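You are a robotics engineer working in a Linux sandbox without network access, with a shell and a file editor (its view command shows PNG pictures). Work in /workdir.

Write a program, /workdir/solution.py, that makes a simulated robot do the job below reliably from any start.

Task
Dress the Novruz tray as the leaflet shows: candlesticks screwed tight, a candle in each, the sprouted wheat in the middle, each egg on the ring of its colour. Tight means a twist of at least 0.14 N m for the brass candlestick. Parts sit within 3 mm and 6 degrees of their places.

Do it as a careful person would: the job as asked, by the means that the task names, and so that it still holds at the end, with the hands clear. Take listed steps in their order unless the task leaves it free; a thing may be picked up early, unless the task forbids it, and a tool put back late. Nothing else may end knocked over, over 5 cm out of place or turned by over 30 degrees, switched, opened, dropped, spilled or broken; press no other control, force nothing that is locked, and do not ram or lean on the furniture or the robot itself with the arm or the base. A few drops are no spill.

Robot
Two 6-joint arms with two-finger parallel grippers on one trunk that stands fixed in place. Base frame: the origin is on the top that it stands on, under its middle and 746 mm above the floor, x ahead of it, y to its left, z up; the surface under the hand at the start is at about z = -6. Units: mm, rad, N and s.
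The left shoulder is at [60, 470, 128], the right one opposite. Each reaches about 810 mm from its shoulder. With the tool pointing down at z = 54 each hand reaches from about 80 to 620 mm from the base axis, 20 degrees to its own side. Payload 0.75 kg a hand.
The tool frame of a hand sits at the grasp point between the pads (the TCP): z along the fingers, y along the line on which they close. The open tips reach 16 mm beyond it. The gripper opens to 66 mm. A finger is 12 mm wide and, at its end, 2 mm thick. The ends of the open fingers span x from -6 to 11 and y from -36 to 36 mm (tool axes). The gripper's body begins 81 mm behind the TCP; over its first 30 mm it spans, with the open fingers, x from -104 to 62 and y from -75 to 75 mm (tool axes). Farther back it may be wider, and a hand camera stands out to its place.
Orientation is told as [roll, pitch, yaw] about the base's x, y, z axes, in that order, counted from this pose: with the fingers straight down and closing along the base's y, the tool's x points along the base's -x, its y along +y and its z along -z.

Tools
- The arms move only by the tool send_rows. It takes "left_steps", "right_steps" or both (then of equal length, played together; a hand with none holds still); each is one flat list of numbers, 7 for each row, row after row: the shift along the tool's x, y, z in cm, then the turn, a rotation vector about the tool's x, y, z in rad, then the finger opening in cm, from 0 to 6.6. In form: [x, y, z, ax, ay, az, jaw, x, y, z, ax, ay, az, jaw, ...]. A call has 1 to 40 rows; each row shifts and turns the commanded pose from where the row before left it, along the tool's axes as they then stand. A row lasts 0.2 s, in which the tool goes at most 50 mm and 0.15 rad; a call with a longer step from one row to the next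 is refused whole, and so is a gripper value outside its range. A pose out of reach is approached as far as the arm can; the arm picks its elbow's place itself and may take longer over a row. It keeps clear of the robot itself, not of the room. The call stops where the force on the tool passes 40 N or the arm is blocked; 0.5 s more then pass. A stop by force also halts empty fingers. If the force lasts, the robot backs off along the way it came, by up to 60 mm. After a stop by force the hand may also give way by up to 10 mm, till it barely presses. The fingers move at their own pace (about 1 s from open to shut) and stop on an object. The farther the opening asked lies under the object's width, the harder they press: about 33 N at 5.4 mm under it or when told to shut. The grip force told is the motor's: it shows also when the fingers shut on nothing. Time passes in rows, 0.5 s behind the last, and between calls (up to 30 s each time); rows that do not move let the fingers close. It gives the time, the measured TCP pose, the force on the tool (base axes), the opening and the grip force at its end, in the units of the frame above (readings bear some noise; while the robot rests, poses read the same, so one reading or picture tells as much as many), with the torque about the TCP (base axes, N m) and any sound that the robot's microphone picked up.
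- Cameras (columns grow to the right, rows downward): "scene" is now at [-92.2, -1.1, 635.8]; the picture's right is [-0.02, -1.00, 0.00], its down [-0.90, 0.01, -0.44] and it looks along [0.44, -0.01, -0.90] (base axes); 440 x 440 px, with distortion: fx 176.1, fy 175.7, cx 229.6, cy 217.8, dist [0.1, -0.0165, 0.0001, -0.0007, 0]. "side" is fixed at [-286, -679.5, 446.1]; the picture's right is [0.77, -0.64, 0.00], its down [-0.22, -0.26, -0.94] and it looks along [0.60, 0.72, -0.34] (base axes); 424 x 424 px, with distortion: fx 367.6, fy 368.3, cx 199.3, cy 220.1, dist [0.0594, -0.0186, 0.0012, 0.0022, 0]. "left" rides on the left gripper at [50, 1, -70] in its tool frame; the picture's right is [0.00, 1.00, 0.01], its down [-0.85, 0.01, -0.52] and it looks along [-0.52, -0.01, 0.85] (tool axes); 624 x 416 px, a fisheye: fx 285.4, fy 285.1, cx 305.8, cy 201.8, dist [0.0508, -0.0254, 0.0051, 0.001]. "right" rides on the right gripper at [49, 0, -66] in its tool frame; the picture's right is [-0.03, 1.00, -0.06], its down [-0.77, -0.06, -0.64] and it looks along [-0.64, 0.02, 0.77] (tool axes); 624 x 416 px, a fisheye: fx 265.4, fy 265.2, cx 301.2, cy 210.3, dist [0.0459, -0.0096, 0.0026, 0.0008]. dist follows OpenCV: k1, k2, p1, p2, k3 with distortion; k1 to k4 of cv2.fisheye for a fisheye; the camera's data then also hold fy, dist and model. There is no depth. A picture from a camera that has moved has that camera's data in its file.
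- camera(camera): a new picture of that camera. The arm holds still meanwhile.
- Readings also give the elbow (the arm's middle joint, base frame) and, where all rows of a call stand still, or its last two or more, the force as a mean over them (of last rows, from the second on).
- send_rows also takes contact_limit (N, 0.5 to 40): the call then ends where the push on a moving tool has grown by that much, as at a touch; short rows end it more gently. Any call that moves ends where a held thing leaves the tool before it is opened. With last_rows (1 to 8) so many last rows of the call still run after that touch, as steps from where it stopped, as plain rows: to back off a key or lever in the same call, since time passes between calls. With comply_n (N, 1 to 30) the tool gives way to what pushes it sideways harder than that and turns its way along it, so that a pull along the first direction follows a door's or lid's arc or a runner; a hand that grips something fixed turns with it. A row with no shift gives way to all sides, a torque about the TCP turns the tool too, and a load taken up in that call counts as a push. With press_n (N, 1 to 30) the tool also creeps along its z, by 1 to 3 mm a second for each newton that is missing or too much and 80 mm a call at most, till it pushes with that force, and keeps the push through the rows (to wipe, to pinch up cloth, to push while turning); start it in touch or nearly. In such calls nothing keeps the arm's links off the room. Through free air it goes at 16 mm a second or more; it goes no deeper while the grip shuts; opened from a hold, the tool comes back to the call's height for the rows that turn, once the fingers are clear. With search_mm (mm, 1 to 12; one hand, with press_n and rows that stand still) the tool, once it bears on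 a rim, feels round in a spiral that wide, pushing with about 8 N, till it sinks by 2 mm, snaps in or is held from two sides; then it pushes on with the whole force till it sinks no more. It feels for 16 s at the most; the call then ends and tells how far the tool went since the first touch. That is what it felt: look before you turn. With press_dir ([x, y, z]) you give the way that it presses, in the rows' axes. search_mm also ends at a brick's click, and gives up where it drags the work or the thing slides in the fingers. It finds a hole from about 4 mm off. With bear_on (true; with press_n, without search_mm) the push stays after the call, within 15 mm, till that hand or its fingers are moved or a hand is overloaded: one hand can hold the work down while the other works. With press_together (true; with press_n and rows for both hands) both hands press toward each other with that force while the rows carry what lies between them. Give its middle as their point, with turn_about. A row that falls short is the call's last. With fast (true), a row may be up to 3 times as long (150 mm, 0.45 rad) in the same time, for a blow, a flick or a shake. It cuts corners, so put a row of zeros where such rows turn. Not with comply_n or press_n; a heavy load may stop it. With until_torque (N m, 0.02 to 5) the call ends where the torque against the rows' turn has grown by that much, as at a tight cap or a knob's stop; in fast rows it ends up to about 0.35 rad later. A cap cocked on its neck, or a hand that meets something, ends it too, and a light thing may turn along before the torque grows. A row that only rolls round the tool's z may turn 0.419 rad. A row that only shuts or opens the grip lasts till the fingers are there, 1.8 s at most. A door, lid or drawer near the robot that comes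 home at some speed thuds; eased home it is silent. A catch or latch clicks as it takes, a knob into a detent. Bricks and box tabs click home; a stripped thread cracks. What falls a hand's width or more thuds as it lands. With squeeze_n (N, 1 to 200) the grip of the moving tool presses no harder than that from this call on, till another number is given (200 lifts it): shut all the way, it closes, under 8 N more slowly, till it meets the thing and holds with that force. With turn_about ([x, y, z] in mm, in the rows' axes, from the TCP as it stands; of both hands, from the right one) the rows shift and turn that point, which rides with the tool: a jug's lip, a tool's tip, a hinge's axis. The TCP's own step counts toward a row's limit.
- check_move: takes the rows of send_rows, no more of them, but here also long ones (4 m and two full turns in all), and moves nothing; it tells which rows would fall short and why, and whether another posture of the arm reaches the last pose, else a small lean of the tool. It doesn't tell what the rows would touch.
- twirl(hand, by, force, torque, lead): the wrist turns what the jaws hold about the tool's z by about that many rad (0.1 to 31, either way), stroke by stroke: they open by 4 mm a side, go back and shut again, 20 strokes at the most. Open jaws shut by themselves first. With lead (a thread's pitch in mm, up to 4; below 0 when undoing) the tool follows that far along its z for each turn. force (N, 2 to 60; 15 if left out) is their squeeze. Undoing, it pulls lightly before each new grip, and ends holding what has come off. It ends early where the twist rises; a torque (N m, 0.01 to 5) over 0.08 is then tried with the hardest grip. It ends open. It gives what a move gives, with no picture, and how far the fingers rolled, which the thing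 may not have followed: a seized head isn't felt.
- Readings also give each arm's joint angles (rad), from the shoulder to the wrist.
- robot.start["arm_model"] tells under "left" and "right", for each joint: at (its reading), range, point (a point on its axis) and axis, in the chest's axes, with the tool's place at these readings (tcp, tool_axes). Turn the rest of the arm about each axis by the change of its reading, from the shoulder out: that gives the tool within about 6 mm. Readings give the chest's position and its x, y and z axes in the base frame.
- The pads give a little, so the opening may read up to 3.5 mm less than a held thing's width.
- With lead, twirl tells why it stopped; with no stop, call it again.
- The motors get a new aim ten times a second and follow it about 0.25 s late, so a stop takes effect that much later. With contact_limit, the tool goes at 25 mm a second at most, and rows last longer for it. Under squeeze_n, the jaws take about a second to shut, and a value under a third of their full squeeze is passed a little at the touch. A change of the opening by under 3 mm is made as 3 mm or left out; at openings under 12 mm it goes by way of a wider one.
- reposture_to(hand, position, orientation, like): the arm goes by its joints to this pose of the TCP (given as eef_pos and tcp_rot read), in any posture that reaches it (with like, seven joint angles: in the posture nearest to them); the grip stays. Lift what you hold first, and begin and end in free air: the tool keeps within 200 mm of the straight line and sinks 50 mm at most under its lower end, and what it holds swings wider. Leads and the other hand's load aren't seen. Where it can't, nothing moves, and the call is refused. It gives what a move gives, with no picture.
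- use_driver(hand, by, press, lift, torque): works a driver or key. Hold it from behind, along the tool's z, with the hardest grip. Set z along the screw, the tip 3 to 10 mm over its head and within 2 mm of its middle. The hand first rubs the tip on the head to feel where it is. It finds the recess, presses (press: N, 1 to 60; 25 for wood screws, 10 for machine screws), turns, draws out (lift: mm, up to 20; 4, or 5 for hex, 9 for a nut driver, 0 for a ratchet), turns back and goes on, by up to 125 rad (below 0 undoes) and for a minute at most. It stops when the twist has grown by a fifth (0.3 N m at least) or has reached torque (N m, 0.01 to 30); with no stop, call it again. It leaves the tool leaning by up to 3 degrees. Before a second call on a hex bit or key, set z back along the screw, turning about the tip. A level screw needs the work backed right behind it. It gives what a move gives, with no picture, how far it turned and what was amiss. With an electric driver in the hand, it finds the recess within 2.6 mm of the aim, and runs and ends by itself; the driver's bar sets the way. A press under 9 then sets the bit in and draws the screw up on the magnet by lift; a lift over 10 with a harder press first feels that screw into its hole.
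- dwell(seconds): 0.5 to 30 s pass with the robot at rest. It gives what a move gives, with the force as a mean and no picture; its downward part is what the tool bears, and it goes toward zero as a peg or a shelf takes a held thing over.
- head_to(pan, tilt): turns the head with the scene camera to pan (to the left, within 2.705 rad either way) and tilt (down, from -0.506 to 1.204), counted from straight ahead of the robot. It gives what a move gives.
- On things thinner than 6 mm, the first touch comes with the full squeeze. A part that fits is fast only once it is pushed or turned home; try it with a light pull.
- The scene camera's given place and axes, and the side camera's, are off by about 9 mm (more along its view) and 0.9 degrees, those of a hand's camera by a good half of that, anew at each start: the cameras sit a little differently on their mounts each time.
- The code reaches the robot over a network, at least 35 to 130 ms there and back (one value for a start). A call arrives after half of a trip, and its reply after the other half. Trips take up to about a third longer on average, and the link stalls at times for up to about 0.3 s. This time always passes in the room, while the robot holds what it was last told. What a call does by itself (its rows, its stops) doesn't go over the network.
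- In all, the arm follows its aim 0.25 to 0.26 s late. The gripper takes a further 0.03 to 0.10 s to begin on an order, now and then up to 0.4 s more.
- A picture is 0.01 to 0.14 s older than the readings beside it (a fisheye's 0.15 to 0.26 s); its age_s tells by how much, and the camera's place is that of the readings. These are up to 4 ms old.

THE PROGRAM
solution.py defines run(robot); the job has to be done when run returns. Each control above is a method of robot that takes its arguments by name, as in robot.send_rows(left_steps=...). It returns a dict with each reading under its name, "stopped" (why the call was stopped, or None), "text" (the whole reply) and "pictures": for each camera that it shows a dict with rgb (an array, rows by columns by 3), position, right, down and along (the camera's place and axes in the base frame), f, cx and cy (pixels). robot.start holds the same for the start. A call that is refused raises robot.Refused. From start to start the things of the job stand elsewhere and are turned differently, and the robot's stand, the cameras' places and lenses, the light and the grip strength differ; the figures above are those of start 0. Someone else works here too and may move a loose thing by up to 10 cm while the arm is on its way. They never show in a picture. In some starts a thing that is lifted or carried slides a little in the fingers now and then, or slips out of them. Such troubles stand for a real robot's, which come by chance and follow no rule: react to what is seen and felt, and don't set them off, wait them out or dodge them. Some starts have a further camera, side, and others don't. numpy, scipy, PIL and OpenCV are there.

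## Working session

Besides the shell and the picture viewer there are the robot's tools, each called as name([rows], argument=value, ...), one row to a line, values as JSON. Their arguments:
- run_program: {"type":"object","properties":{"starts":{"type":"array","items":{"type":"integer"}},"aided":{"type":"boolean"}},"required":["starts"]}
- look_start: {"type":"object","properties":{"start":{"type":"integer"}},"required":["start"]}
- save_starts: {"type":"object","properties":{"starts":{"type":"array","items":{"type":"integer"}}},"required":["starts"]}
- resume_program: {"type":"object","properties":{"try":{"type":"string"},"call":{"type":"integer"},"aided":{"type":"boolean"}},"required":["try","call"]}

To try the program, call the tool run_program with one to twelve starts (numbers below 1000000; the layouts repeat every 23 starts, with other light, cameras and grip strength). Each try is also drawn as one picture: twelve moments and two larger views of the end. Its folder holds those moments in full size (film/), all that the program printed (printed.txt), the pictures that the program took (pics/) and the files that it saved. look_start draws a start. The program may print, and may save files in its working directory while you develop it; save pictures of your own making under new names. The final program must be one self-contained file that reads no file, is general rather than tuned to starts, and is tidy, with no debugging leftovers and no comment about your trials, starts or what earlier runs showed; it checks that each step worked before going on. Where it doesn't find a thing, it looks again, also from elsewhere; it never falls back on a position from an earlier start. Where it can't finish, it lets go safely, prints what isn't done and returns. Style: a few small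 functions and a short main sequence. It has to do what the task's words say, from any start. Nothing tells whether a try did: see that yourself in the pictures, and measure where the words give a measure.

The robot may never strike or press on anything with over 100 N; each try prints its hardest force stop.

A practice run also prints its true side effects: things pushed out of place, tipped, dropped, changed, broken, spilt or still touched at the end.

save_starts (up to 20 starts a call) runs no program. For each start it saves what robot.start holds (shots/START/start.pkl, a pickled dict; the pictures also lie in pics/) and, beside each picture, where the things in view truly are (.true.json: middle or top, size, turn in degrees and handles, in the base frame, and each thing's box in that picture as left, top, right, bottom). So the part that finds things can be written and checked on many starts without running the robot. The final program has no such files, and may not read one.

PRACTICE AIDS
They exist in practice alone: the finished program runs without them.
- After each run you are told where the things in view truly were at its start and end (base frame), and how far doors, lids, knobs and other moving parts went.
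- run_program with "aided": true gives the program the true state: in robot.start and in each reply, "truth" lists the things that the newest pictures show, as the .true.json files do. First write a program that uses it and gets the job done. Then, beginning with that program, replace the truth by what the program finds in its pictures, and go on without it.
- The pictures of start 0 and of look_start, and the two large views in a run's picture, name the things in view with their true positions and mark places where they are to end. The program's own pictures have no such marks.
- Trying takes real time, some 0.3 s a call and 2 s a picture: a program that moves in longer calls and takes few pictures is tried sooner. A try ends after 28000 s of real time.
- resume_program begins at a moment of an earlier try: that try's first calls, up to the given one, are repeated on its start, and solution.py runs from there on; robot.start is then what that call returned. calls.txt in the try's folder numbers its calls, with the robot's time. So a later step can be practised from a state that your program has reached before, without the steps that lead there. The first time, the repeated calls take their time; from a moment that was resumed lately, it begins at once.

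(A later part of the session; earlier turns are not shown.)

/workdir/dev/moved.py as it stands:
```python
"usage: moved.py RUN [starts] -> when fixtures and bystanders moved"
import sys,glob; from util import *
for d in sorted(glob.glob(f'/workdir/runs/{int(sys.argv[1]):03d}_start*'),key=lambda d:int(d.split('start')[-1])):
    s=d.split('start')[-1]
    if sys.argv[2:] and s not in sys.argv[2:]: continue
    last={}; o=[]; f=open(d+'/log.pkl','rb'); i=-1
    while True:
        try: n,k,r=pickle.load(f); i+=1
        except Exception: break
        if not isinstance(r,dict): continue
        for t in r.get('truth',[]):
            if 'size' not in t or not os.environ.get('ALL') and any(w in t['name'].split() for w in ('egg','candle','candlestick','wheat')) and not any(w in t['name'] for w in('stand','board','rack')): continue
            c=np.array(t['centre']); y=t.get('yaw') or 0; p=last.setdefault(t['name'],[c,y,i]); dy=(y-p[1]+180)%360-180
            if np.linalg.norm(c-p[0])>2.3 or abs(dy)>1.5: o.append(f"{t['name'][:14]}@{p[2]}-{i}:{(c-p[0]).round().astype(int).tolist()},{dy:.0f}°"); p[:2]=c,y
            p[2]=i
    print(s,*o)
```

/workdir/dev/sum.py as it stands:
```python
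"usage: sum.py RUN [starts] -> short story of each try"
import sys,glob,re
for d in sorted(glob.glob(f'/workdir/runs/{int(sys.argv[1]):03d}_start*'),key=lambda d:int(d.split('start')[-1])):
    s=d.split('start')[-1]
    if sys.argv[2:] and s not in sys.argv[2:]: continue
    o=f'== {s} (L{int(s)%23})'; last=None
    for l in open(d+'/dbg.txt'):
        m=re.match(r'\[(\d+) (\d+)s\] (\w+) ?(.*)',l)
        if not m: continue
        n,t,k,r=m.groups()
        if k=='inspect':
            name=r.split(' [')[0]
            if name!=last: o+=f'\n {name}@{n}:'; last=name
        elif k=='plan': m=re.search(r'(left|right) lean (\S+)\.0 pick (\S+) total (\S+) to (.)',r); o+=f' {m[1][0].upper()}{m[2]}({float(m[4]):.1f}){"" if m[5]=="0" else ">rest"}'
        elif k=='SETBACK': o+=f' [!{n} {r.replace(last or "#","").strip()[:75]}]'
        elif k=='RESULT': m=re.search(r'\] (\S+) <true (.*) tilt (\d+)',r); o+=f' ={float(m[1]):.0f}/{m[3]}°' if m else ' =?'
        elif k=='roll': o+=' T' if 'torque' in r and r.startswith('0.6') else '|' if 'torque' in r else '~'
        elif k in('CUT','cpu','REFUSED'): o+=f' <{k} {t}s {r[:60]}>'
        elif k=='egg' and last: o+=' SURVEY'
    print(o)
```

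run_program(starts=[12,13,14,16,17,18,20,21], aided=true)

```text
start 12: the program ran to its end; ended at 1456 s after 846 calls; force stops 0; side effects: none; picture: runs/021_start12/film.png
truly, at the start (base frame, mm): copper novruz tray middle [237.0, 15.0, 4.0], turned 77.0 degrees; green dyed egg middle [184.0, 382.0, 16.0], turned 134.0 degrees; blue dyed egg middle [319.0, 216.0, 25.0], turned 142.0 degrees; yellow dyed egg middle [345.0, 295.0, 25.0], turned 125.0 degrees; red dyed egg middle [425.0, 139.0, 16.0], turned -36.0 degrees; red novruz candle middle [406.0, -211.0, 69.0], turned -70.0 degrees; red novruz candle middle [405.0, -275.0, 69.0], turned -50.0 degrees; pot of sprouted wheat middle [428.0, -340.0, 55.0], turned -97.0 degrees; brass candlestick middle [293.0, -197.0, 24.0], turned -110.0 degrees; brass candlestick middle [352.0, -283.0, 24.0], turned 93.0 degrees; egg stand middle [316.0, 289.0, 4.0], turned -80.0 degrees; candle board middle [341.0, -268.0, 12.0], turned -91.0 degrees; leaflet middle [562.0, -66.0, 126.0], turned -84.0 degrees; blue jeans middle [393.0, 540.0, 28.0], its own corners (two of the hem, then the upper outer ends) [[561.0, 598.0, 17.0], [417.0, 641.0, 19.0], [310.0, 638.0, -4.0], [366.0, 542.0, 0.0]], the middle of its top edge [307.0, 554.0, -5.0], 24% lying open
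truly, at the end (base frame, mm): copper novruz tray middle [234.0, 19.0, 4.0], turned 79.0 degrees; green dyed egg middle [166.0, 87.0, 34.0], turned 49.0 degrees; blue dyed egg middle [146.0, -18.0, 34.0], turned -131.0 degrees; yellow dyed egg middle [323.0, 55.0, 34.0], turned 49.0 degrees; red dyed egg middle [302.0, -49.0, 34.0], turned -131.0 degrees; red novruz candle middle [254.0, 119.0, 109.0], turned 56.0 degrees; red novruz candle middle [214.0, -82.0, 109.0], turned -36.0 degrees; pot of sprouted wheat middle [234.0, 19.0, 55.0], turned 68.0 degrees; brass candlestick middle [254.0, 119.0, 35.0], turned 56.0 degrees; brass candlestick middle [214.0, -82.0, 35.0], turned 46.0 degrees; yellow t-shirt middle [422.0, -517.0, 29.0], its own corners (two of the hem, then the upper outer ends) [[425.0, -437.0, -5.0], [445.0, -512.0, -5.0], [324.0, -536.0, -6.0], [493.0, -455.0, -4.0]], the middle of its top edge [371.0, -610.0, -5.0], 17% lying open; blue jeans middle [393.0, 540.0, 28.0], its own corners (two of the hem, then the upper outer ends) [[561.0, 598.0, 17.0], [417.0, 641.0, 19.0], [310.0, 638.0, -4.0], [366.0, 542.0, 0.0]], the middle of its top edge [307.0, 554.0, -5.0], 24% lying open; egg stand middle [314.0, 289.0, 4.0], turned -81.0 degrees; candle board middle [331.0, -265.0, 12.0], turned -89.0 degrees; tin of metal polish middle [612.0, -431.0, 25.0], turned -54.0 degrees; spool of red ribbon middle [656.0, -585.0, 29.0], turned -106.0 degrees

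start 13: the program ran to its end; ended at 1251 s after 704 calls; force stops 0; side effects: none; picture: runs/021_start13/film.png
truly, at the start (base frame, mm): copper novruz tray middle [234.0, -34.0, 6.0], turned -178.0 degrees; green dyed egg middle [146.0, 357.0, 17.0], turned 19.0 degrees; blue dyed egg middle [297.0, 120.0, 17.0], turned 101.0 degrees; yellow dyed egg middle [343.0, 368.0, 26.0], turned 141.0 degrees; red dyed egg middle [397.0, 224.0, 26.0], turned 91.0 degrees; red novruz candle middle [419.0, -173.0, 70.0], turned 145.0 degrees; red novruz candle middle [443.0, -232.0, 70.0], turned 120.0 degrees; pot of sprouted wheat middle [476.0, -280.0, 56.0], turned 103.0 degrees; brass candlestick middle [343.0, -206.0, 25.0], turned -157.0 degrees; brass candlestick middle [384.0, -318.0, 25.0], turned 162.0 degrees; yellow t-shirt middle [484.0, -490.0, 31.0], its own corners (two of the hem, then the upper outer ends) [[482.0, -410.0, -3.0], [506.0, -483.0, -4.0], [387.0, -515.0, -4.0], [551.0, -424.0, -2.0]], the middle of its top edge [439.0, -586.0, -3.0], 17% lying open; egg stand middle [334.0, 305.0, 6.0], turned -100.0 degrees; leaflet middle [602.0, 64.0, 128.0], turned -83.0 degrees; candle board middle [383.0, -250.0, 13.0], turned -68.0 degrees; spool of red ribbon middle [657.0, -493.0, 28.0], turned -89.0 degrees; tin of metal polish middle [741.0, -430.0, 26.0], turned -94.0 degrees
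truly, at the end (base frame, mm): copper novruz tray middle [233.0, -37.0, 6.0], turned -178.0 degrees; green dyed egg middle [184.0, -118.0, 35.0], turned 152.0 degrees; blue dyed egg middle [289.0, -114.0, 36.0], turned 15.0 degrees; yellow dyed egg middle [177.0, 39.0, 36.0], turned 65.0 degrees; red dyed egg middle [282.0, 43.0, 35.0], turned 62.0 degrees; red novruz candle middle [334.0, -33.0, 109.0], turned 178.0 degrees; red novruz candle middle [132.0, -41.0, 109.0], turned 174.0 degrees; pot of sprouted wheat middle [233.0, -38.0, 56.0], turned 114.0 degrees; brass candlestick middle [132.0, -41.0, 36.0], turned 178.0 degrees; brass candlestick middle [334.0, -33.0, 36.0], turned 133.0 degrees; blue jeans middle [388.0, 563.0, 29.0], its own corners (two of the hem, then the upper outer ends) [[552.0, 632.0, 19.0], [405.0, 666.0, 21.0], [299.0, 655.0, -3.0], [360.0, 563.0, 2.0]], the middle of its top edge [301.0, 572.0, -3.0], 24% lying open; yellow t-shirt middle [484.0, -490.0, 31.0], its own corners (two of the hem, then the upper outer ends) [[482.0, -410.0, -3.0], [506.0, -483.0, -4.0], [387.0, -515.0, -4.0], [551.0, -424.0, -2.0]], the middle of its top edge [439.0, -586.0, -3.0], 17% lying open; egg stand middle [334.0, 305.0, 6.0], turned -99.0 degrees; candle board middle [381.0, -252.0, 13.0], turned -68.0 degrees; spool of red ribbon middle [657.0, -493.0, 28.0], turned -89.0 degrees

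start 14: the program ran to its end; ended at 1620 s after 898 calls; force stops 0; side effects: none; picture: runs/021_start14/film.png
truly, at the start (base frame, mm): copper novruz tray middle [343.0, -53.0, 9.0], turned -91.0 degrees; green dyed egg middle [288.0, 107.0, 19.0], turned -146.0 degrees; blue dyed egg middle [375.0, 347.0, 19.0], turned 88.0 degrees; yellow dyed egg middle [342.0, 276.0, 37.0], turned 30.0 degrees; red dyed egg middle [364.0, 136.0, 20.0], turned -144.0 degrees; red novruz candle middle [426.0, -239.0, 69.0], turned 167.0 degrees; red novruz candle middle [437.0, -298.0, 69.0], turned -106.0 degrees; pot of sprouted wheat middle [428.0, -355.0, 56.0], turned -74.0 degrees; brass candlestick middle [204.0, -231.0, 18.0], turned -143.0 degrees; brass candlestick middle [340.0, -357.0, 27.0], turned -111.0 degrees; egg stand middle [307.0, 232.0, 8.0], turned -83.0 degrees; candle board middle [377.0, -304.0, 15.0], turned -80.0 degrees; leaflet middle [592.0, 47.0, 131.0], turned -85.0 degrees; blue jeans middle [369.0, 482.0, 33.0], its own corners (two of the hem, then the upper outer ends) [[531.0, 554.0, 22.0], [384.0, 585.0, 24.0], [277.0, 573.0, 1.0], [341.0, 482.0, 5.0]], the middle of its top edge [282.0, 489.0, 0.0], 24% lying open
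truly, at the end (base frame, mm): copper novruz tray middle [339.0, -51.0, 9.0], turned -92.0 degrees; green dyed egg middle [412.0, -103.0, 37.0], turned -92.0 degrees; blue dyed egg middle [415.0, -4.0, 37.0], turned 56.0 degrees; yellow dyed egg middle [263.0, -98.0, 38.0], turned 127.0 degrees; red dyed egg middle [266.0, 1.0, 38.0], turned 157.0 degrees; red novruz candle middle [342.0, 45.0, 106.0], turned -101.0 degrees; red novruz candle middle [336.0, -147.0, 106.0], turned -82.0 degrees; pot of sprouted wheat middle [339.0, -51.0, 56.0], turned -40.0 degrees; brass candlestick middle [342.0, 45.0, 37.0], turned 147.0 degrees; brass candlestick middle [336.0, -147.0, 37.0], turned -37.0 degrees; blue jeans middle [368.0, 481.0, 31.0], its own corners (two of the hem, then the upper outer ends) [[530.0, 553.0, 23.0], [384.0, 584.0, 25.0], [276.0, 572.0, 1.0], [341.0, 482.0, 5.0]], the middle of its top edge [282.0, 489.0, 0.0], 24% lying open; yellow t-shirt middle [482.0, -570.0, 34.0], its own corners (two of the hem, then the upper outer ends) [[478.0, -489.0, 0.0], [504.0, -562.0, 0.0], [386.0, -596.0, 0.0], [549.0, -502.0, 1.0]], the middle of its top edge [439.0, -666.0, 0.0], 17% lying open; candle board middle [376.0, -305.0, 15.0], turned -80.0 degrees; egg stand middle [306.0, 232.0, 8.0], turned -83.0 degrees; spool of red ribbon middle [633.0, -552.0, 35.0], turned -107.0 degrees

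start 16: the program ran to its end; ended at 1231 s after 707 calls; force stops 0; side effects: none; picture: runs/021_start16/film.png
truly, at the start (base frame, mm): copper novruz tray middle [292.0, 99.0, 7.0], turned -93.0 degrees; green dyed egg middle [316.0, 426.0, 37.0], turned -22.0 degrees; blue dyed egg middle [250.0, 262.0, 19.0], turned -89.0 degrees; yellow dyed egg middle [231.0, 413.0, 38.0], turned -128.0 degrees; red dyed egg middle [430.0, 398.0, 18.0], turned 20.0 degrees; red novruz candle middle [383.0, -121.0, 72.0], turned -32.0 degrees; red novruz candle middle [385.0, -186.0, 72.0], turned -56.0 degrees; pot of sprouted wheat middle [371.0, -275.0, 58.0], turned -87.0 degrees; brass candlestick middle [233.0, -277.0, 24.0], turned -155.0 degrees; brass candlestick middle [215.0, -91.0, 24.0], turned 159.0 degrees; candle board middle [320.0, -182.0, 14.0], turned -88.0 degrees; leaflet middle [593.0, 168.0, 129.0], turned -86.0 degrees; egg stand middle [279.0, 377.0, 7.0], turned -82.0 degrees; yellow t-shirt middle [427.0, -435.0, 32.0], its own corners (two of the hem, then the upper outer ends) [[427.0, -354.0, -2.0], [449.0, -429.0, -3.0], [329.0, -457.0, -3.0], [496.0, -371.0, -1.0]], the middle of its top edge [379.0, -529.0, -2.0], 17% lying open; tin of metal polish middle [667.0, -304.0, 28.0], turned -76.0 degrees; blue jeans middle [366.0, 621.0, 30.0], its own corners (two of the hem, then the upper outer ends) [[532.0, 684.0, 20.0], [386.0, 723.0, 22.0], [280.0, 716.0, -2.0], [339.0, 622.0, 3.0]], the middle of its top edge [280.0, 632.0, -2.0], 24% lying open
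truly, at the end (base frame, mm): copper novruz tray middle [291.0, 98.0, 7.0], turned -94.0 degrees; green dyed egg middle [367.0, 40.0, 38.0], turned -74.0 degrees; blue dyed egg middle [374.0, 146.0, 38.0], turned -8.0 degrees; yellow dyed egg middle [207.0, 50.0, 37.0], turned 116.0 degrees; red dyed egg middle [214.0, 157.0, 38.0], turned -19.0 degrees; red novruz candle middle [284.0, -5.0, 112.0], turned -13.0 degrees; red novruz candle middle [297.0, 201.0, 112.0], turned 21.0 degrees; pot of sprouted wheat middle [291.0, 99.0, 58.0], turned -100.0 degrees; brass candlestick middle [297.0, 201.0, 38.0], turned 103.0 degrees; brass candlestick middle [284.0, -5.0, 38.0], turned -6.0 degrees; yellow t-shirt middle [427.0, -435.0, 32.0], its own corners (two of the hem, then the upper outer ends) [[427.0, -354.0, -2.0], [449.0, -429.0, -3.0], [329.0, -457.0, -3.0], [496.0, -371.0, -1.0]], the middle of its top edge [379.0, -529.0, -2.0], 17% lying open; blue jeans middle [366.0, 621.0, 30.0], its own corners (two of the hem, then the upper outer ends) [[532.0, 684.0, 20.0], [386.0, 723.0, 22.0], [280.0, 716.0, -2.0], [339.0, 622.0, 3.0]], the middle of its top edge [280.0, 632.0, -2.0], 24% lying open; egg stand middle [280.0, 377.0, 7.0], turned -82.0 degrees; candle board middle [320.0, -183.0, 14.0], turned -88.0 degrees; spool of red ribbon middle [629.0, -488.0, 32.0], turned -130.0 degrees; leaflet middle [593.0, 168.0, 129.0], turned -86.0 degrees

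start 17: the program ran to its end; ended at 1389 s after 716 calls; force stops 0; side effects: none; picture: runs/021_start17/film.png
truly, at the start (base frame, mm): copper novruz tray middle [288.0, 42.0, 0.0], turned -92.0 degrees; green dyed egg middle [253.0, 410.0, 11.0], turned 179.0 degrees; blue dyed egg middle [208.0, 293.0, 10.0], turned 126.0 degrees; yellow dyed egg middle [432.0, 338.0, 10.0], turned 62.0 degrees; red dyed egg middle [353.0, 267.0, 26.0], turned -96.0 degrees; red novruz candle middle [348.0, -177.0, 56.0], turned 119.0 degrees; red novruz candle middle [342.0, -233.0, 56.0], turned 6.0 degrees; pot of sprouted wheat middle [283.0, -307.0, 44.0], turned -160.0 degrees; brass candlestick middle [299.0, -178.0, 17.0], turned -21.0 degrees; brass candlestick middle [162.0, -266.0, 9.0], turned -159.0 degrees; egg stand middle [319.0, 308.0, 0.0], turned -95.0 degrees; leaflet middle [562.0, 31.0, 123.0], turned -87.0 degrees; candle board middle [288.0, -223.0, 6.0], turned -96.0 degrees; blue jeans middle [443.0, 563.0, 25.0], its own corners (two of the hem, then the upper outer ends) [[617.0, 602.0, 14.0], [478.0, 661.0, 16.0], [372.0, 670.0, -7.0], [416.0, 568.0, -3.0]], the middle of its top edge [359.0, 587.0, -8.0], 24% lying open
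truly, at the end (base frame, mm): copper novruz tray middle [283.0, 40.0, 0.0], turned -93.0 degrees; green dyed egg middle [349.0, -11.0, 26.0], turned 57.0 degrees; blue dyed egg middle [355.0, 82.0, 26.0], turned 170.0 degrees; yellow dyed egg middle [211.0, -2.0, 27.0], turned 131.0 degrees; red dyed egg middle [217.0, 90.0, 27.0], turned -106.0 degrees; red novruz candle middle [288.0, 129.0, 90.0], turned -126.0 degrees; red novruz candle middle [278.0, -49.0, 90.0], turned 23.0 degrees; pot of sprouted wheat middle [283.0, 40.0, 44.0], turned -173.0 degrees; brass candlestick middle [288.0, 129.0, 26.0], turned -115.0 degrees; brass candlestick middle [278.0, -49.0, 26.0], turned -20.0 degrees; yellow t-shirt middle [352.0, -491.0, 26.0], its own corners (two of the hem, then the upper outer ends) [[363.0, -411.0, -8.0], [375.0, -488.0, -8.0], [252.0, -498.0, -9.0], [430.0, -437.0, -7.0]], the middle of its top edge [291.0, -577.0, -8.0], 17% lying open; blue jeans middle [443.0, 563.0, 25.0], its own corners (two of the hem, then the upper outer ends) [[617.0, 602.0, 14.0], [478.0, 661.0, 16.0], [372.0, 670.0, -7.0], [416.0, 568.0, -3.0]], the middle of its top edge [359.0, 587.0, -8.0], 24% lying open; egg stand middle [318.0, 307.0, 0.0], turned -96.0 degrees; spool of red ribbon middle [525.0, -518.0, 23.0], turned -114.0 degrees; candle board middle [285.0, -225.0, 6.0], turned -96.0 degrees; tin of metal polish middle [559.0, -403.0, 18.0], turned -51.0 degrees

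start 18: the program ran to its end; ended at 1172 s after 633 calls; force stops 0; side effects: none; picture: runs/021_start18/film.png
truly, at the start (base frame, mm): copper novruz tray middle [253.0, 77.0, 4.0], turned -101.0 degrees; green dyed egg middle [229.0, 337.0, 26.0], turned 175.0 degrees; blue dyed egg middle [225.0, 454.0, 16.0], turned 121.0 degrees; yellow dyed egg middle [419.0, 424.0, 16.0], turned 4.0 degrees; red dyed egg middle [379.0, 288.0, 24.0], turned 35.0 degrees; red novruz candle middle [313.0, -141.0, 69.0], turned 28.0 degrees; red novruz candle middle [307.0, -205.0, 69.0], turned -68.0 degrees; pot of sprouted wheat middle [188.0, -141.0, 55.0], turned -157.0 degrees; brass candlestick middle [311.0, -74.0, 15.0], turned 106.0 degrees; brass candlestick middle [134.0, -264.0, 21.0], turned 162.0 degrees; leaflet middle [542.0, 22.0, 126.0], turned -89.0 degrees; egg stand middle [284.0, 349.0, 4.0], turned -78.0 degrees; candle board middle [244.0, -194.0, 12.0], turned -95.0 degrees; blue jeans middle [386.0, 594.0, 28.0], its own corners (two of the hem, then the upper outer ends) [[558.0, 639.0, 18.0], [417.0, 693.0, 20.0], [310.0, 698.0, -4.0], [358.0, 598.0, 0.0]], the middle of its top edge [301.0, 615.0, -5.0], 24% lying open
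truly, at the end (base frame, mm): copper novruz tray middle [250.0, 75.0, 4.0], turned -102.0 degrees; green dyed egg middle [317.0, 6.0, 35.0], turned 16.0 degrees; blue dyed egg middle [338.0, 110.0, 35.0], turned 33.0 degrees; yellow dyed egg middle [161.0, 39.0, 35.0], turned -117.0 degrees; red dyed egg middle [183.0, 143.0, 34.0], turned 168.0 degrees; red novruz candle middle [229.0, -25.0, 108.0], turned 52.0 degrees; red novruz candle middle [271.0, 174.0, 108.0], turned -91.0 degrees; pot of sprouted wheat middle [250.0, 75.0, 55.0], turned -118.0 degrees; brass candlestick middle [271.0, 174.0, 35.0], turned -146.0 degrees; brass candlestick middle [229.0, -25.0, 35.0], turned -121.0 degrees; yellow t-shirt middle [329.0, -462.0, 29.0], its own corners (two of the hem, then the upper outer ends) [[338.0, -382.0, -5.0], [352.0, -458.0, -5.0], [230.0, -473.0, -5.0], [406.0, -406.0, -3.0]], the middle of its top edge [271.0, -550.0, -5.0], 17% lying open; blue jeans middle [386.0, 594.0, 28.0], its own corners (two of the hem, then the upper outer ends) [[558.0, 639.0, 18.0], [417.0, 693.0, 20.0], [310.0, 698.0, -4.0], [358.0, 598.0, 0.0]], the middle of its top edge [301.0, 615.0, -5.0], 24% lying open; egg stand middle [283.0, 349.0, 4.0], turned -78.0 degrees; spool of red ribbon middle [476.0, -493.0, 31.0], turned -57.0 degrees; candle board middle [242.0, -196.0, 12.0], turned -95.0 degrees; tin of metal polish middle [595.0, -397.0, 22.0], turned -61.0 degrees

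start 20: the program ran to its end; ended at 325 s after 184 calls; force stops 0; side effects: none; picture: runs/021_start20/film.png
truly, at the start (base frame, mm): copper novruz tray middle [343.0, -36.0, 5.0], turned -172.0 degrees; green dyed egg middle [199.0, 270.0, 16.0], turned -126.0 degrees; blue dyed egg middle [159.0, 198.0, 16.0], turned -137.0 degrees; yellow dyed egg middle [391.0, 305.0, 25.0], turned 11.0 degrees; red dyed egg middle [463.0, 207.0, 17.0], turned -25.0 degrees; red novruz candle middle [419.0, -231.0, 67.0], turned -120.0 degrees; red novruz candle middle [432.0, -291.0, 67.0], turned -124.0 degrees; pot of sprouted wheat middle [317.0, -409.0, 54.0], turned -2.0 degrees; brass candlestick middle [333.0, -314.0, 24.0], turned 144.0 degrees; brass candlestick middle [459.0, -358.0, 24.0], turned 74.0 degrees; candle board middle [371.0, -300.0, 12.0], turned -77.0 degrees; egg stand middle [313.0, 232.0, 5.0], turned -89.0 degrees; leaflet middle [600.0, -1.0, 127.0], turned -82.0 degrees; yellow t-shirt middle [489.0, -563.0, 30.0], its own corners (two of the hem, then the upper outer ends) [[485.0, -482.0, -4.0], [512.0, -556.0, -4.0], [393.0, -589.0, -4.0], [556.0, -495.0, -2.0]], the middle of its top edge [447.0, -659.0, -4.0], 17% lying open; tin of metal polish middle [709.0, -428.0, 26.0], turned -46.0 degrees
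truly, at the end (base frame, mm): copper novruz tray middle [343.0, -36.0, 5.0], turned -173.0 degrees; green dyed egg middle [199.0, 270.0, 16.0], turned -126.0 degrees; blue dyed egg middle [159.0, 198.0, 16.0], turned -137.0 degrees; yellow dyed egg middle [391.0, 305.0, 25.0], turned 11.0 degrees; red dyed egg middle [463.0, 207.0, 17.0], turned -25.0 degrees; red novruz candle middle [419.0, -231.0, 67.0], turned -120.0 degrees; red novruz candle middle [432.0, -291.0, 67.0], turned -124.0 degrees; pot of sprouted wheat middle [317.0, -409.0, 54.0], turned -2.0 degrees; brass candlestick middle [440.0, -23.0, 38.0], turned -157.0 degrees; brass candlestick middle [452.0, -355.0, 24.0], turned 134.0 degrees; leaflet middle [600.0, -1.0, 127.0], turned -82.0 degrees; blue jeans middle [374.0, 489.0, 29.0], its own corners (two of the hem, then the upper outer ends) [[537.0, 561.0, 19.0], [389.0, 592.0, 21.0], [283.0, 579.0, -3.0], [347.0, 489.0, 1.0]], the middle of its top edge [287.0, 496.0, -4.0], 24% lying open; egg stand middle [313.0, 232.0, 5.0], turned -89.0 degrees; candle board middle [371.0, -300.0, 12.0], turned -77.0 degrees

start 21: the program ran to its end; ended at 1228 s after 634 calls; force stops 0; side effects: none; picture: runs/021_start21/film.png
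truly, at the start (base frame, mm): copper novruz tray middle [293.0, 57.0, 9.0], turned -91.0 degrees; green dyed egg middle [339.0, 504.0, 20.0], turned -123.0 degrees; blue dyed egg middle [133.0, 220.0, 20.0], turned -123.0 degrees; yellow dyed egg middle [351.0, 264.0, 29.0], turned 162.0 degrees; red dyed egg middle [464.0, 283.0, 20.0], turned 41.0 degrees; red novruz candle middle [396.0, -171.0, 72.0], turned -54.0 degrees; red novruz candle middle [381.0, -231.0, 72.0], turned -125.0 degrees; pot of sprouted wheat middle [363.0, -299.0, 58.0], turned -103.0 degrees; brass candlestick middle [343.0, -141.0, 28.0], turned -68.0 degrees; brass candlestick middle [224.0, -266.0, 28.0], turned -74.0 degrees; candle board middle [322.0, -212.0, 16.0], turned -103.0 degrees; leaflet middle [578.0, -57.0, 131.0], turned -98.0 degrees; egg stand middle [355.0, 325.0, 9.0], turned -93.0 degrees; yellow t-shirt middle [386.0, -489.0, 34.0], its own corners (two of the hem, then the upper outer ends) [[397.0, -409.0, 0.0], [409.0, -486.0, 0.0], [286.0, -498.0, -1.0], [463.0, -435.0, 1.0]], the middle of its top edge [326.0, -576.0, 0.0], 17% lying open
truly, at the end (base frame, mm): copper novruz tray middle [290.0, 55.0, 9.0], turned -93.0 degrees; green dyed egg middle [365.0, -2.0, 38.0], turned 54.0 degrees; blue dyed egg middle [371.0, 102.0, 39.0], turned 81.0 degrees; yellow dyed egg middle [210.0, 8.0, 39.0], turned 162.0 degrees; red dyed egg middle [216.0, 111.0, 39.0], turned -111.0 degrees; red novruz candle middle [296.0, 154.0, 110.0], turned 64.0 degrees; red novruz candle middle [285.0, -45.0, 110.0], turned -97.0 degrees; pot of sprouted wheat middle [290.0, 55.0, 58.0], turned -65.0 degrees; brass candlestick middle [296.0, 154.0, 38.0], turned 145.0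 degrees; brass candlestick middle [285.0, -44.0, 38.0], turned -136.0 degrees; yellow t-shirt middle [386.0, -489.0, 34.0], its own corners (two of the hem, then the upper outer ends) [[397.0, -409.0, 0.0], [409.0, -486.0, 0.0], [286.0, -498.0, -1.0], [463.0, -435.0, 1.0]], the middle of its top edge [326.0, -576.0, 0.0], 17% lying open; blue jeans middle [467.0, 565.0, 29.0], its own corners (two of the hem, then the upper outer ends) [[640.0, 608.0, 15.0], [501.0, 664.0, 23.0], [393.0, 671.0, 1.0], [439.0, 570.0, 5.0]], the middle of its top edge [382.0, 588.0, 0.0], 24% lying open; egg stand middle [354.0, 325.0, 9.0], turned -93.0 degrees; spool of red ribbon middle [542.0, -567.0, 35.0], turned -151.0 degrees; candle board middle [320.0, -212.0, 16.0], turned -104.0 degrees; tin of metal polish middle [647.0, -388.0, 26.0], turned -50.0 degrees
```

```bash
cd /workdir/dev; python3 sum.py 21; python3 jumps.py 21; python3 moved.py 21
```

```text
== 12 (L12)
 sprouted wheat@73:
 candlestick@77: R-45(0.6) =0/0°~~~| T =0/0° R99(4.8)>rest R-36(0.3) =0/0°~~| T =1/0°
 sprouted wheat@303: R-27(0.2) [!313 stopped in row 8 (right hand): the held thing left the tool; the commanded ] R-153(15.2)>rest [!334 it has been moved] R-153(16.3)>rest [!345 it has been moved] R-153(17.3)>rest [!357 it has been moved] R108(16.5)>rest R-54(0.8) =0/0°
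 red egg@454: L-90(3.9)>rest L-54(1.9) =1/0°
 blue egg@523: L-63(2.9)>rest L-9(0.3) =1/0°
 yellow egg@592: L-54(3.5) =1/0°
 green egg@627: L-81(5.7)>rest L-63(0.9) =1/0°
 candle@699: R-18(0.3) =1/0° R-18(0.2) R-18(0.3) =3/0°
 sprouted wheat@821: =2/0°
 red egg@826: =2/0°
 blue egg@830: =2/0°
 yellow egg@836: =1/0°
 green egg@840: =1/0°
 candle@845: =0/0° <cpu 1456s 154.89 MB 391>
== 13 (L13)
 candlestick@77: R99(3.3)>rest R-45(0.6) =0/0°~~~~| T =0/0° R99(3.1)>rest R-36(0.3) =0/0°~~~~~| T =0/0°
 sprouted wheat@370: R-27(0.2) =0/0°
 green egg@415: L-72(12.2)>rest R-63(1.1) =1/0°
 blue egg@491: R-45(5.0) =2/2°
 yellow egg@529: L-45(2.8) =1/1°
 red egg@570: L-45(0.8) =1/0°
 candle@609: R-18(0.1) =0/0° R-18(0.1) =0/0°
 sprouted wheat@681: =1/0°
 green egg@686: =1/0°
 blue egg@690: =3/3°
 yellow egg@695: =1/1°
 red egg@699: =1/0°
 candle@703: =0/0° <cpu 1251s 118.38 MB 381>
== 14 (L14)
 candlestick@71: R-45(1.1) =1/0°~~~~|~|~| T =0/0° R-54(1.8) =1/0°~~~~| T =0/0°
 sprouted wheat@309: R-18(0.1) [!402 it does not go into its seat] SURVEY L-18(0.1) =1/0°
 green egg@539: L-99(6.4)>rest L-63(3.8)>rest R-36(1.6) =1/2°
 yellow egg@633: L-18(0.4) =1/1°
 blue egg@674: L-99(4.8)>rest L-45(1.4) =2/1°
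 red egg@736: L-63(1.7) =1/1°
 candle@770: R-18(0.1) =0/0° R-18(0.1) =1/0°
 sprouted wheat@873: =1/0°
 green egg@878: =1/0°
 yellow egg@882: =2/1°
 blue egg@886: =2/1°
 red egg@892: =3/1°
 candle@897: =0/0° <cpu 1620s 166.31 MB 384>
== 16 (L16)
 candlestick@77: R-63(1.8) =0/0°~~| T =1/0° R-63(1.6) [!201 stopped in row 5 (right hand): the held thing left the tool; the commanded ] R54(2.0) =1/0°~~| T =0/0°
 sprouted wheat@313: R-18(0.1) =1/0°
 green egg@353: L-18(0.3) =2/2°
 yellow egg@397: L-36(0.7) =5/1° L-18(0.3) =1/1°
 blue egg@464: L99(5.8)>rest L-63(0.8) =3/2°
 red egg@531: L-63(2.8) =1/1°
 candle@570: R-18(1.8)>rest L-18(0.1) =0/0° R-18(0.1) =0/0°
 sprouted wheat@680: =0/0°
 green egg@686: =2/2°
 yellow egg@692: =3/0°
 blue egg@697: =3/2°
 red egg@701: =1/1°
 candle@706: =0/0° <cpu 1231s 135.5 MB 378>
== 17 (L17)
 candlestick@73: R-36(0.3) [!82 stopped in row 5 (right hand): the held thing left the tool; the commanded ] R-108(8.8)>rest R-45(0.5) [!161 it is not held as meant] R-45(1.2) =1/0°~~~~| T =0/0° R-36(0.3) =0/0°~~~~| T =0/0°
 sprouted wheat@366: R-18(0.1) =1/0°
 green egg@451: L-45(1.3) =0/0°
 yellow egg@488: L-99(3.9)>rest L-63(1.1) =0/1°
 blue egg@549: L-63(1.4) =2/1°
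 red egg@583: L-9(0.5) =2/4°
 candle@621: R-27(0.3) =0/0° R-18(0.1) =0/0°
 sprouted wheat@693: =1/0°
 green egg@698: =1/0°
 yellow egg@702: =0/1°
 blue egg@707: =2/1°
 red egg@711: =4/4°
 candle@715: =0/0° <cpu 1389s 156.37 MB 381>
== 18 (L18)
 green egg@73:
 candlestick@78: R-63(5.2) =0/0°~~~| T =1/0° R-27(0.2) =0/0°~~~| T =0/0°
 sprouted wheat@274: R-18(0.1) =1/0°
 green egg@316: L-45(2.5) =3/3°
 yellow egg@353: L-99(3.8)>rest L-54(1.4) =1/0°
 blue egg@424: L72(6.5)>rest L-54(1.7) =3/3°
 red egg@490: L-63(1.4) =1/0°
 candle@527: R-36(0.5) =0/0° R-18(0.1) =0/0°
 sprouted wheat@609: =2/0°
 green egg@614: =3/3°
 yellow egg@619: =1/1°
 blue egg@624: =4/4°
 red egg@628: =0/0°
 candle@632: =0/0° <cpu 1172s 123.2 MB 385>
== 20 (L20)
 candlestick@72: R117(3.2)>rest R-45(0.4) =1/0° [!135 there is no room to turn it] =0/0° [!142 there is no room to turn it] =0/0° [!149 there is no room to turn it] =0/0° [!156 there is no room to turn it] =0/0° [!163 there is no room to turn it] =0/0° [!170 there is no room to turn it] =0/0° [!176 there is no room to turn it] =0/0° [!184 there is no room to turn it] <CUT 324s > <cpu 324s 71.97 MB 383>
== 21 (L21)
 candlestick@73: R-45(0.6) =1/0°~~~| T =0/0° R-36(0.5) =0/0°~~~| T =2/0°
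 sprouted wheat@278: R-18(0.1) =1/0°
 yellow egg@319: L-45(2.8) =2/1°
 green egg@352: L-99(4.2)>rest R-54(1.8) =3/4°
 red egg@425: L-63(1.7) =2/2°
 blue egg@465: L-99(3.5)>rest L-63(1.1) =2/1°
 candle@534: R-36(0.6) =0/0° R-18(0.1) =0/0°
 sprouted wheat@609: =1/0°
 yellow egg@614: =2/1°
 green egg@618: =4/5°
 red egg@623: =2/3°
 blue egg@629: =2/1°
 candle@633: =1/0° <cpu 1228s 128.62 MB 381>
12 red-candle@373-374:[3, 1, 0],6>4° red-candle@374-375:[1, -3, -1],4>2°
13 bra-candlestick@99-99:[-87, -153, -9],78>81° bra-candlestick@83-100:[2, -8, 0],81>78° red-egg@538-539:[-1, 0, 0],84>87°
14
16
17
18
20 bra-candlestick@94-95:[-354, 150, -9],78>78° bra-candlestick@77-95:[-7, 3, 0],81>78°
21 bra-candlestick@103-104:[63, 422, 16],78>0° bra-candlestick@80-104:[8, 1, -1],81>78°
12 copper novruz @121-122:[-2, 2, 0],1° leaflet@312-313:[3, 1, 0],0° leaflet@371-372:[3, 1, 0],1° candle board@750-751:[-3, -2, 0],0° candle board@753-754:[-7, 5, 0],2°
13 copper novruz @324-325:[-1, -3, 0],0° candle board@650-651:[-2, -2, 0],0°
14 copper novruz @171-172:[-2, 4, 0],1° copper novruz @274-275:[-2, -2, 0],-1°
16
17 copper novruz @231-232:[-2, 2, 0],1° copper novruz @320-321:[-2, -3, 0],-2° candle board@667-668:[-3, -2, 0],0°
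18 copper novruz @227-228:[-3, -2, 0],-1° candle board@575-576:[-2, -2, 0],0°
20
21 copper novruz @253-254:[-3, -2, 0],-2°
```

```bash
cd /workdir; wc -l src/*.py; cat src/80_hands.py src/90_main.py
```

```text
  101 src/10_geometry.py
  126 src/20_shapes.py
  268 src/30_views.py
  217 src/40_arm.py
   91 src/45_moving.py
   45 src/50_calib.py
  294 src/60_table.py
   97 src/70_plan.py
  212 src/80_hands.py
   80 src/90_main.py
 1531 total


# ---------------------------------------------------------------- picking up and setting down


def aligned(T, like):
    """The pose T of a round thing, turned about its axis to be as like another pose as can be."""
    return pose(swing(like[:3, 2], T[:3, 2]) @ like[:3, :3], T[:3, 3])


def check_grip(thing, arm):
    if abs(arm.gap + 0.5 - HOLDS[thing.model].width * size(thing.pose)) > 6:
        raise Setback("it is not held as meant")


def grip(thing, arm):
    arm.grip(0, HOLDS[thing.model].squeeze)
    check_grip(thing, arm)


def hold_at(thing, arm, T):
    thing.pose, arm.held = T, inv(arm.tool()) @ T
    arm.load = apply(arm.held, thing.model.cloud[::11])


def in_hand(thing, arm):
    """Look how the held thing sits in the hand; gives the view.

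    One picture hardly tells how far off a candle's foot is, so a small slide along its axis is not believed.
    """
    check_grip(thing, arm)
    view = arm.look()
    expected = arm.tool() @ arm.held
    T, support = polish(thing.model, expected, [view])
    if thing.model is CANDLE:
        foot, axis = apply(T, thing.foot), unit(T[:3, 2])
        slide, sight = np.clip((foot - apply(expected, thing.foot)) @ axis, -5, 5), foot - view.pose[:3, 3]
        T = shift(-sight * slide / (sight @ axis)) @ T
    dbg('held', (inv(arm.tool()) @ T - arm.held)[:3, 3], tilt(T, expected), support, 'tilt', tilt(T), truly(None, thing, T))
    shot(thing, T, [view])
    if support < 0.3:
        raise Setback("it does not show between the fingers")
    hold_at(thing, arm, aligned(T, expected))
    return view


def pick(table, thing, arm, tool):
    """Grasp a thing, after a last look from just above it, and lift it."""
    pad, arm.jaw = np.array(HOLDS[thing.model].pad), opening(thing)
    travel(table.use(arm), arm.joints(shift(30 * retreat(tool)) @ tool), table.relief(), rest=1)
    view = arm.look()
    T, support = polish(thing.model, thing.pose, [view])
    dbg('hover', (T - thing.pose)[:3, 3], np.degrees(angle(T[:3, 2], thing.pose[:3, 2])), support, truly(table, thing, T))
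    shot(thing, T, [view])
    if min(support, tinted(thing.model, thing.colour, T, [view])) < 0.27 or max(apart(T, thing.pose), tilt(T, thing.pose)) > 8:
        raise Setback("it has been moved")
    tool, thing.pose = aligned(T, thing.pose) @ inv(thing.pose) @ tool, aligned(T, thing.pose)
    arm.settle(shift(20 * retreat(tool)) @ tool, pad, 2.0)
    arm.settle(shift(7 * retreat(tool)) @ tool)
    arm.settle(tool, pad, 1.2)
    arm.held = inv(arm.tool()) @ thing.pose
    arm.held[1, 3] = 0
    grip(thing, arm)
    arm.follow(arm.line(arm.q, 40 * Z), pace=20)
    try:
        in_hand(thing, arm)
    except Setback:
        if arm.gap > 5:
            arm.ease(tool)
        raise


def placings(thing, arm, target, relief):
    """The tool poses that set the held thing down at the pose target, and their costs."""
    return [part[0] for part in options(arm, thing, target, inv(rigid(arm.held))[None], relief)]


def carry(table, thing, arm, target):
    """Bring the held thing to a little above the pose target; gives that pose, turned as it is held."""
    relief = table.relief(thing)
    tools, costs = placings(thing, arm, target, relief)
    q = arm.joints(shift((HOLDS[thing.model].depth + 20) * Z) @ tools)
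    best = np.argmin(costs + 0.05 * abs(q - arm.q).max(1))
    dbg('carry', costs[best], q[best])
    if costs[best] > 20:
        raise Setback("it cannot be set down as it is held")
    travel(arm, q[best], relief, rest=1)
    return tools[best] @ arm.held


def release(thing, arm):
    arm.load = arm.load[:0]
    arm.stay()
    arm.grip(opening(thing))
    arm.follow(arm.line(arm.q, 30 * retreat(arm.tool())), pace=10)


def put(table, thing, arm, target, depth=0):
    """Set the held thing down at the pose target, in a seat that deep; on the seat's rim it is wiggled, then aimed anew."""
    target, carried = carry(table, thing, arm, target), arm.held
    place, entry = apply(inv(table.tray.pose), target[:3, 3]), min(depth, 7)

    def tool(height):
        return shift(height * Z) @ aligned(target, thing.pose) @ inv(arm.held)

    def height_seen():
        view = in_hand(thing, arm)
        if table.on_tray(target):
            target[:3, 3] = apply(table.tray_as_seen([arm.past_fingers(view)]), place)
        dbg('  rel', apply(thing.pose, thing.foot) - apply(target, thing.foot), offby(table, thing, place))
        return (thing.pose - target)[2, 3]

    def entered():
        return not depth or (height_seen() < depth - entry / 2 and tilt(thing.pose) < 5)

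    height_seen()
    for _ in range(6):
        if tilt(arm.held, carried) > 7:
            target, carried = carry(table, thing, arm, target), arm.held
        arm.settle(tool(depth + 10), apply(arm.held, thing.foot), 2)
        height_seen()
        arm.settle(tool(depth + 6.5))
        arm.settle(tool(depth + 3), apply(arm.held, thing.foot), 0.6)
        touch = tool(depth - entry - 1)
        arm.ease(touch, pace=4)
        if entered():
            break
        arm.ease(*shift(1.3 * level(np.arange(6) * np.pi / 2.5)) @ touch, touch, pace=3)
        if entered():
            break
        hold_at(thing, arm, shift((depth - (thing.pose - target)[2, 3]) * Z) @ thing.pose)
        arm.follow(arm.line(arm.q, 8 * Z), pace=7)
    else:
        raise Setback("it does not go into its seat")
    arm.ease(tool(-2), pace=4)
    thing.pose = arm.tool() @ arm.held
    dbg('  last', offby(table, thing, place))
    release(thing, arm)


def set_aside(table, thing, arm):
    """Put the held thing on the free spot that suits its hold best."""
    relief = table.relief(thing)
    spots = [(fee + placings(thing, arm, T, relief)[1].min(), T) for T, fee in rests(table, thing, thing.pose, relief)]
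    if not spots:
        raise Setback("there is no free spot for it")
    put(table, thing, arm, min(spots, key=FIRST)[1])


def let_go(table, thing, arm):
    """Empty the hand after a setback: set its load aside, or else lower it onto whatever lies below."""
    arm.grip(0, HOLDS[thing.model].squeeze)
    if len(arm.load) and arm.gap > 5:
        with contextlib.suppress(Setback):
            return set_aside(table, thing, arm)
    if len(arm.load):
        points, relief = apply(arm.tool(), arm.load), table.relief(thing)
        drop = max((points[:, 2] - relief.top[relief.cells(points)]).min(), 0)
        thing.pose = shift(-drop * Z) @ arm.tool() @ arm.held
        with contextlib.suppress(Setback):
            arm.follow(arm.line(arm.q, -drop * (arm.gap > 5) * Z), pace=10)
    with contextlib.suppress(Setback):
        release(thing, arm)


def widest_stroke(table, stick):
    """The arm, tool pose and angle of the longest free turn of a hand on an upright candlestick."""
    relief, rolls, strokes = table.relief(stick), np.arange(-2.7, 2.71, 0.1), []
    for arm in table.arms:
        q = np.tile(arm.joints(rigid(stick.pose) @ grasps(stick)[LEANS == 0][0]), (len(rolls), 1))
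        q[:, 5] = rolls
        runs, count = ndimage.label(in_range(q) & (relief.risk(arm, q, opening(stick)) < 0.6))
        strokes += [(arm, arm.tool(q[run][0]), np.ptp(rolls[run])) for run, in ndimage.find_objects(runs, count)]
    if not strokes:
        raise Setback("there is no room to turn it")
    return max(strokes, key=lambda stroke: stroke[2] - norm(stroke[1][:3, 3] - stroke[0].shoulder) / 100)


def height_on_stud(table, stick, arm, seated):
    """Look how far a candlestick is above its seat, and where the light tray has crept to."""
    view = arm.look()
    table.move_tray(table.tray_as_seen([arm.past_fingers(view)], FLAT))
    seat = table.tray_as_seen([arm.past_fingers(view)]) @ shift(seated)
    guess = shift((stick.pose - seat)[2, 3] * Z) @ seat
    stick.pose, support = fit(STICK, guess, [view], (10, 7, 5, 3, 2, 2), (0.02, 0.02, 0.001, 0.1, 0.1, 5))
    dbg('stroke', (stick.pose - seat)[:3, 3], support, truly(table, stick)); shot(stick, stick.pose, [view])
    if support < 0.3:
        raise Setback("it has come off its stud")
    return (stick.pose - seat)[2, 3]


def tighten(table, stick, place):
    """Screw a candlestick down on its stud stroke by stroke, and pull it tight with a last slow turn."""
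    stick.pose = table.tray.pose @ shift(place)
    arm, tool, stroke = widest_stroke(table, stick)
    arm.jaw, resisted = opening(stick), False
    travel(table.use(arm), arm.joints(shift(30 * Z) @ tool), table.relief())
    arm.settle(shift(20 * Z) @ tool, Z, 2)
    reach = tool[:3, 3] - stick.pose[:3, 3]
    for _ in range(6 + int(30 / stroke)):
        height = height_on_stud(table, stick, arm, place - THREAD * Z)
        arm.settle(pose(tool[:3, :3], stick.pose[:3, 3] + reach), Z, 0.8)
        grip(stick, arm)
        last = resisted and height < 1.5
        resisted = arm.roll(0.6, TIGHT) if last else arm.roll(stroke, 0.07)
        arm.stay()
        arm.grip(opening(stick))
        if last and resisted:
            stick.loose = False
            return arm.follow(arm.line(arm.q, 30 * Z), pace=10)
        arm.follow([np.r_[arm.q[:5], arm.joints(tool)[5]]])
    raise Setback("it does not get tight")


# ---------------------------------------------------------------- the job


# How far a thing may seem to be beside and above its place, and how far it may seem to lean.
TOLERANCES = {STICK: (10, 10, 10), POT: (4, 3, 6.5), EGG: (3, 4, 3.5), CANDLE: (6, 4, 6.5)}


def sits(table, thing, place, views):
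    """Whether the views show a thing upright in its place on the tray; once it did, it may lean a little more."""
    if apart(thing.pose, table.tray.pose @ shift(place)) > 20:
        return False
    off = apply(inv(table.tray_as_seen(views)), thing.pose[:3, 3]) - place
    dbg('RESULT', thing.name, off, tilt(thing.pose), offby(table, thing, place))
    aside, above, lean = TOLERANCES[thing.model]
    return norm(off[:2]) < aside and off[2] < above and tilt(thing.pose) < lean + 1.5 * thing.placed


def bring(table, thing, place):
    """Bring a thing to its place on the tray and see that it sits there; gives what is amiss, if anything."""
    failed, trouble = [], "it does not stay in its place"
    for attempt in range(12):
        checkpoint(table)
        try:
            if attempt:
                find_tray(table)
            thing.placed = sits(table, thing, place, locate(table, thing))
            if not thing.placed:
                goal = table.tray.pose @ shift(place)
                arm, tool, stop = plan(table, thing, goal, failed)
                failed.append(tool)
                pick(table, thing, arm, tool)
                put(table, thing, arm, stop, HOLDS[thing.model].depth * size(goal) * (stop is goal))
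                failed.pop()
            elif thing.loose:
                tighten(table, thing, place)
            else:
                return None
        except Setback as setback:
            dbg('SETBACK', thing.name, setback)
            trouble = str(setback)
            if not table.active.jaw:
                let_go(table, thing, table.active)
    return f"{thing.name}: {trouble}"


def leaflet_steps(table):
    """The things and their places on the tray, in the leaflet's order."""
    def leftward(place):
        return apply(table.tray.pose, np.array(place))[1]

    studs = sorted(STUDS, key=leftward, reverse=True)
    eggs = sorted(table.eggs, key=lambda egg: leftward(RINGS[egg.colour]))
    return ([(stick, stud + (STUD_SEAT + THREAD + 27.5) * Z) for stick, stud in zip(table.sticks, studs)]
            + [(table.wheat, (TRAY_FLOOR + 50) * Z)]
            + [(egg, RINGS[egg.colour] + (RING_TOP + EGG_SEAT) * Z) for egg in eggs]
            + [(candle, stud + (STUD_SEAT + 33.8 + 62.8) * Z) for candle, stud in zip(table.candles, studs)])


def dress_tray(table):
    """Take the leaflet's steps, then see once more to all that stands loose."""
    steps = leaflet_steps(table)
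    for thing, place in [step for step in steps if step[0].loose or not step[0].placed] + steps[2:-1]:
        trouble = bring(table, thing, place)
        if trouble:
            raise Setback(trouble)


def run(robot):
    table = Table(robot)
    try:
        get_bearings(table)
        dress_tray(table)
    except Setback as setback:
        missing = [thing.name for thing in table.things if thing.loose or not thing.placed]
        print(f"Stopped at {setback}. Not done: {', '.join(missing)}.")
    for arm in table.arms:
        with contextlib.suppress(Setback):
            table.park(arm)
```

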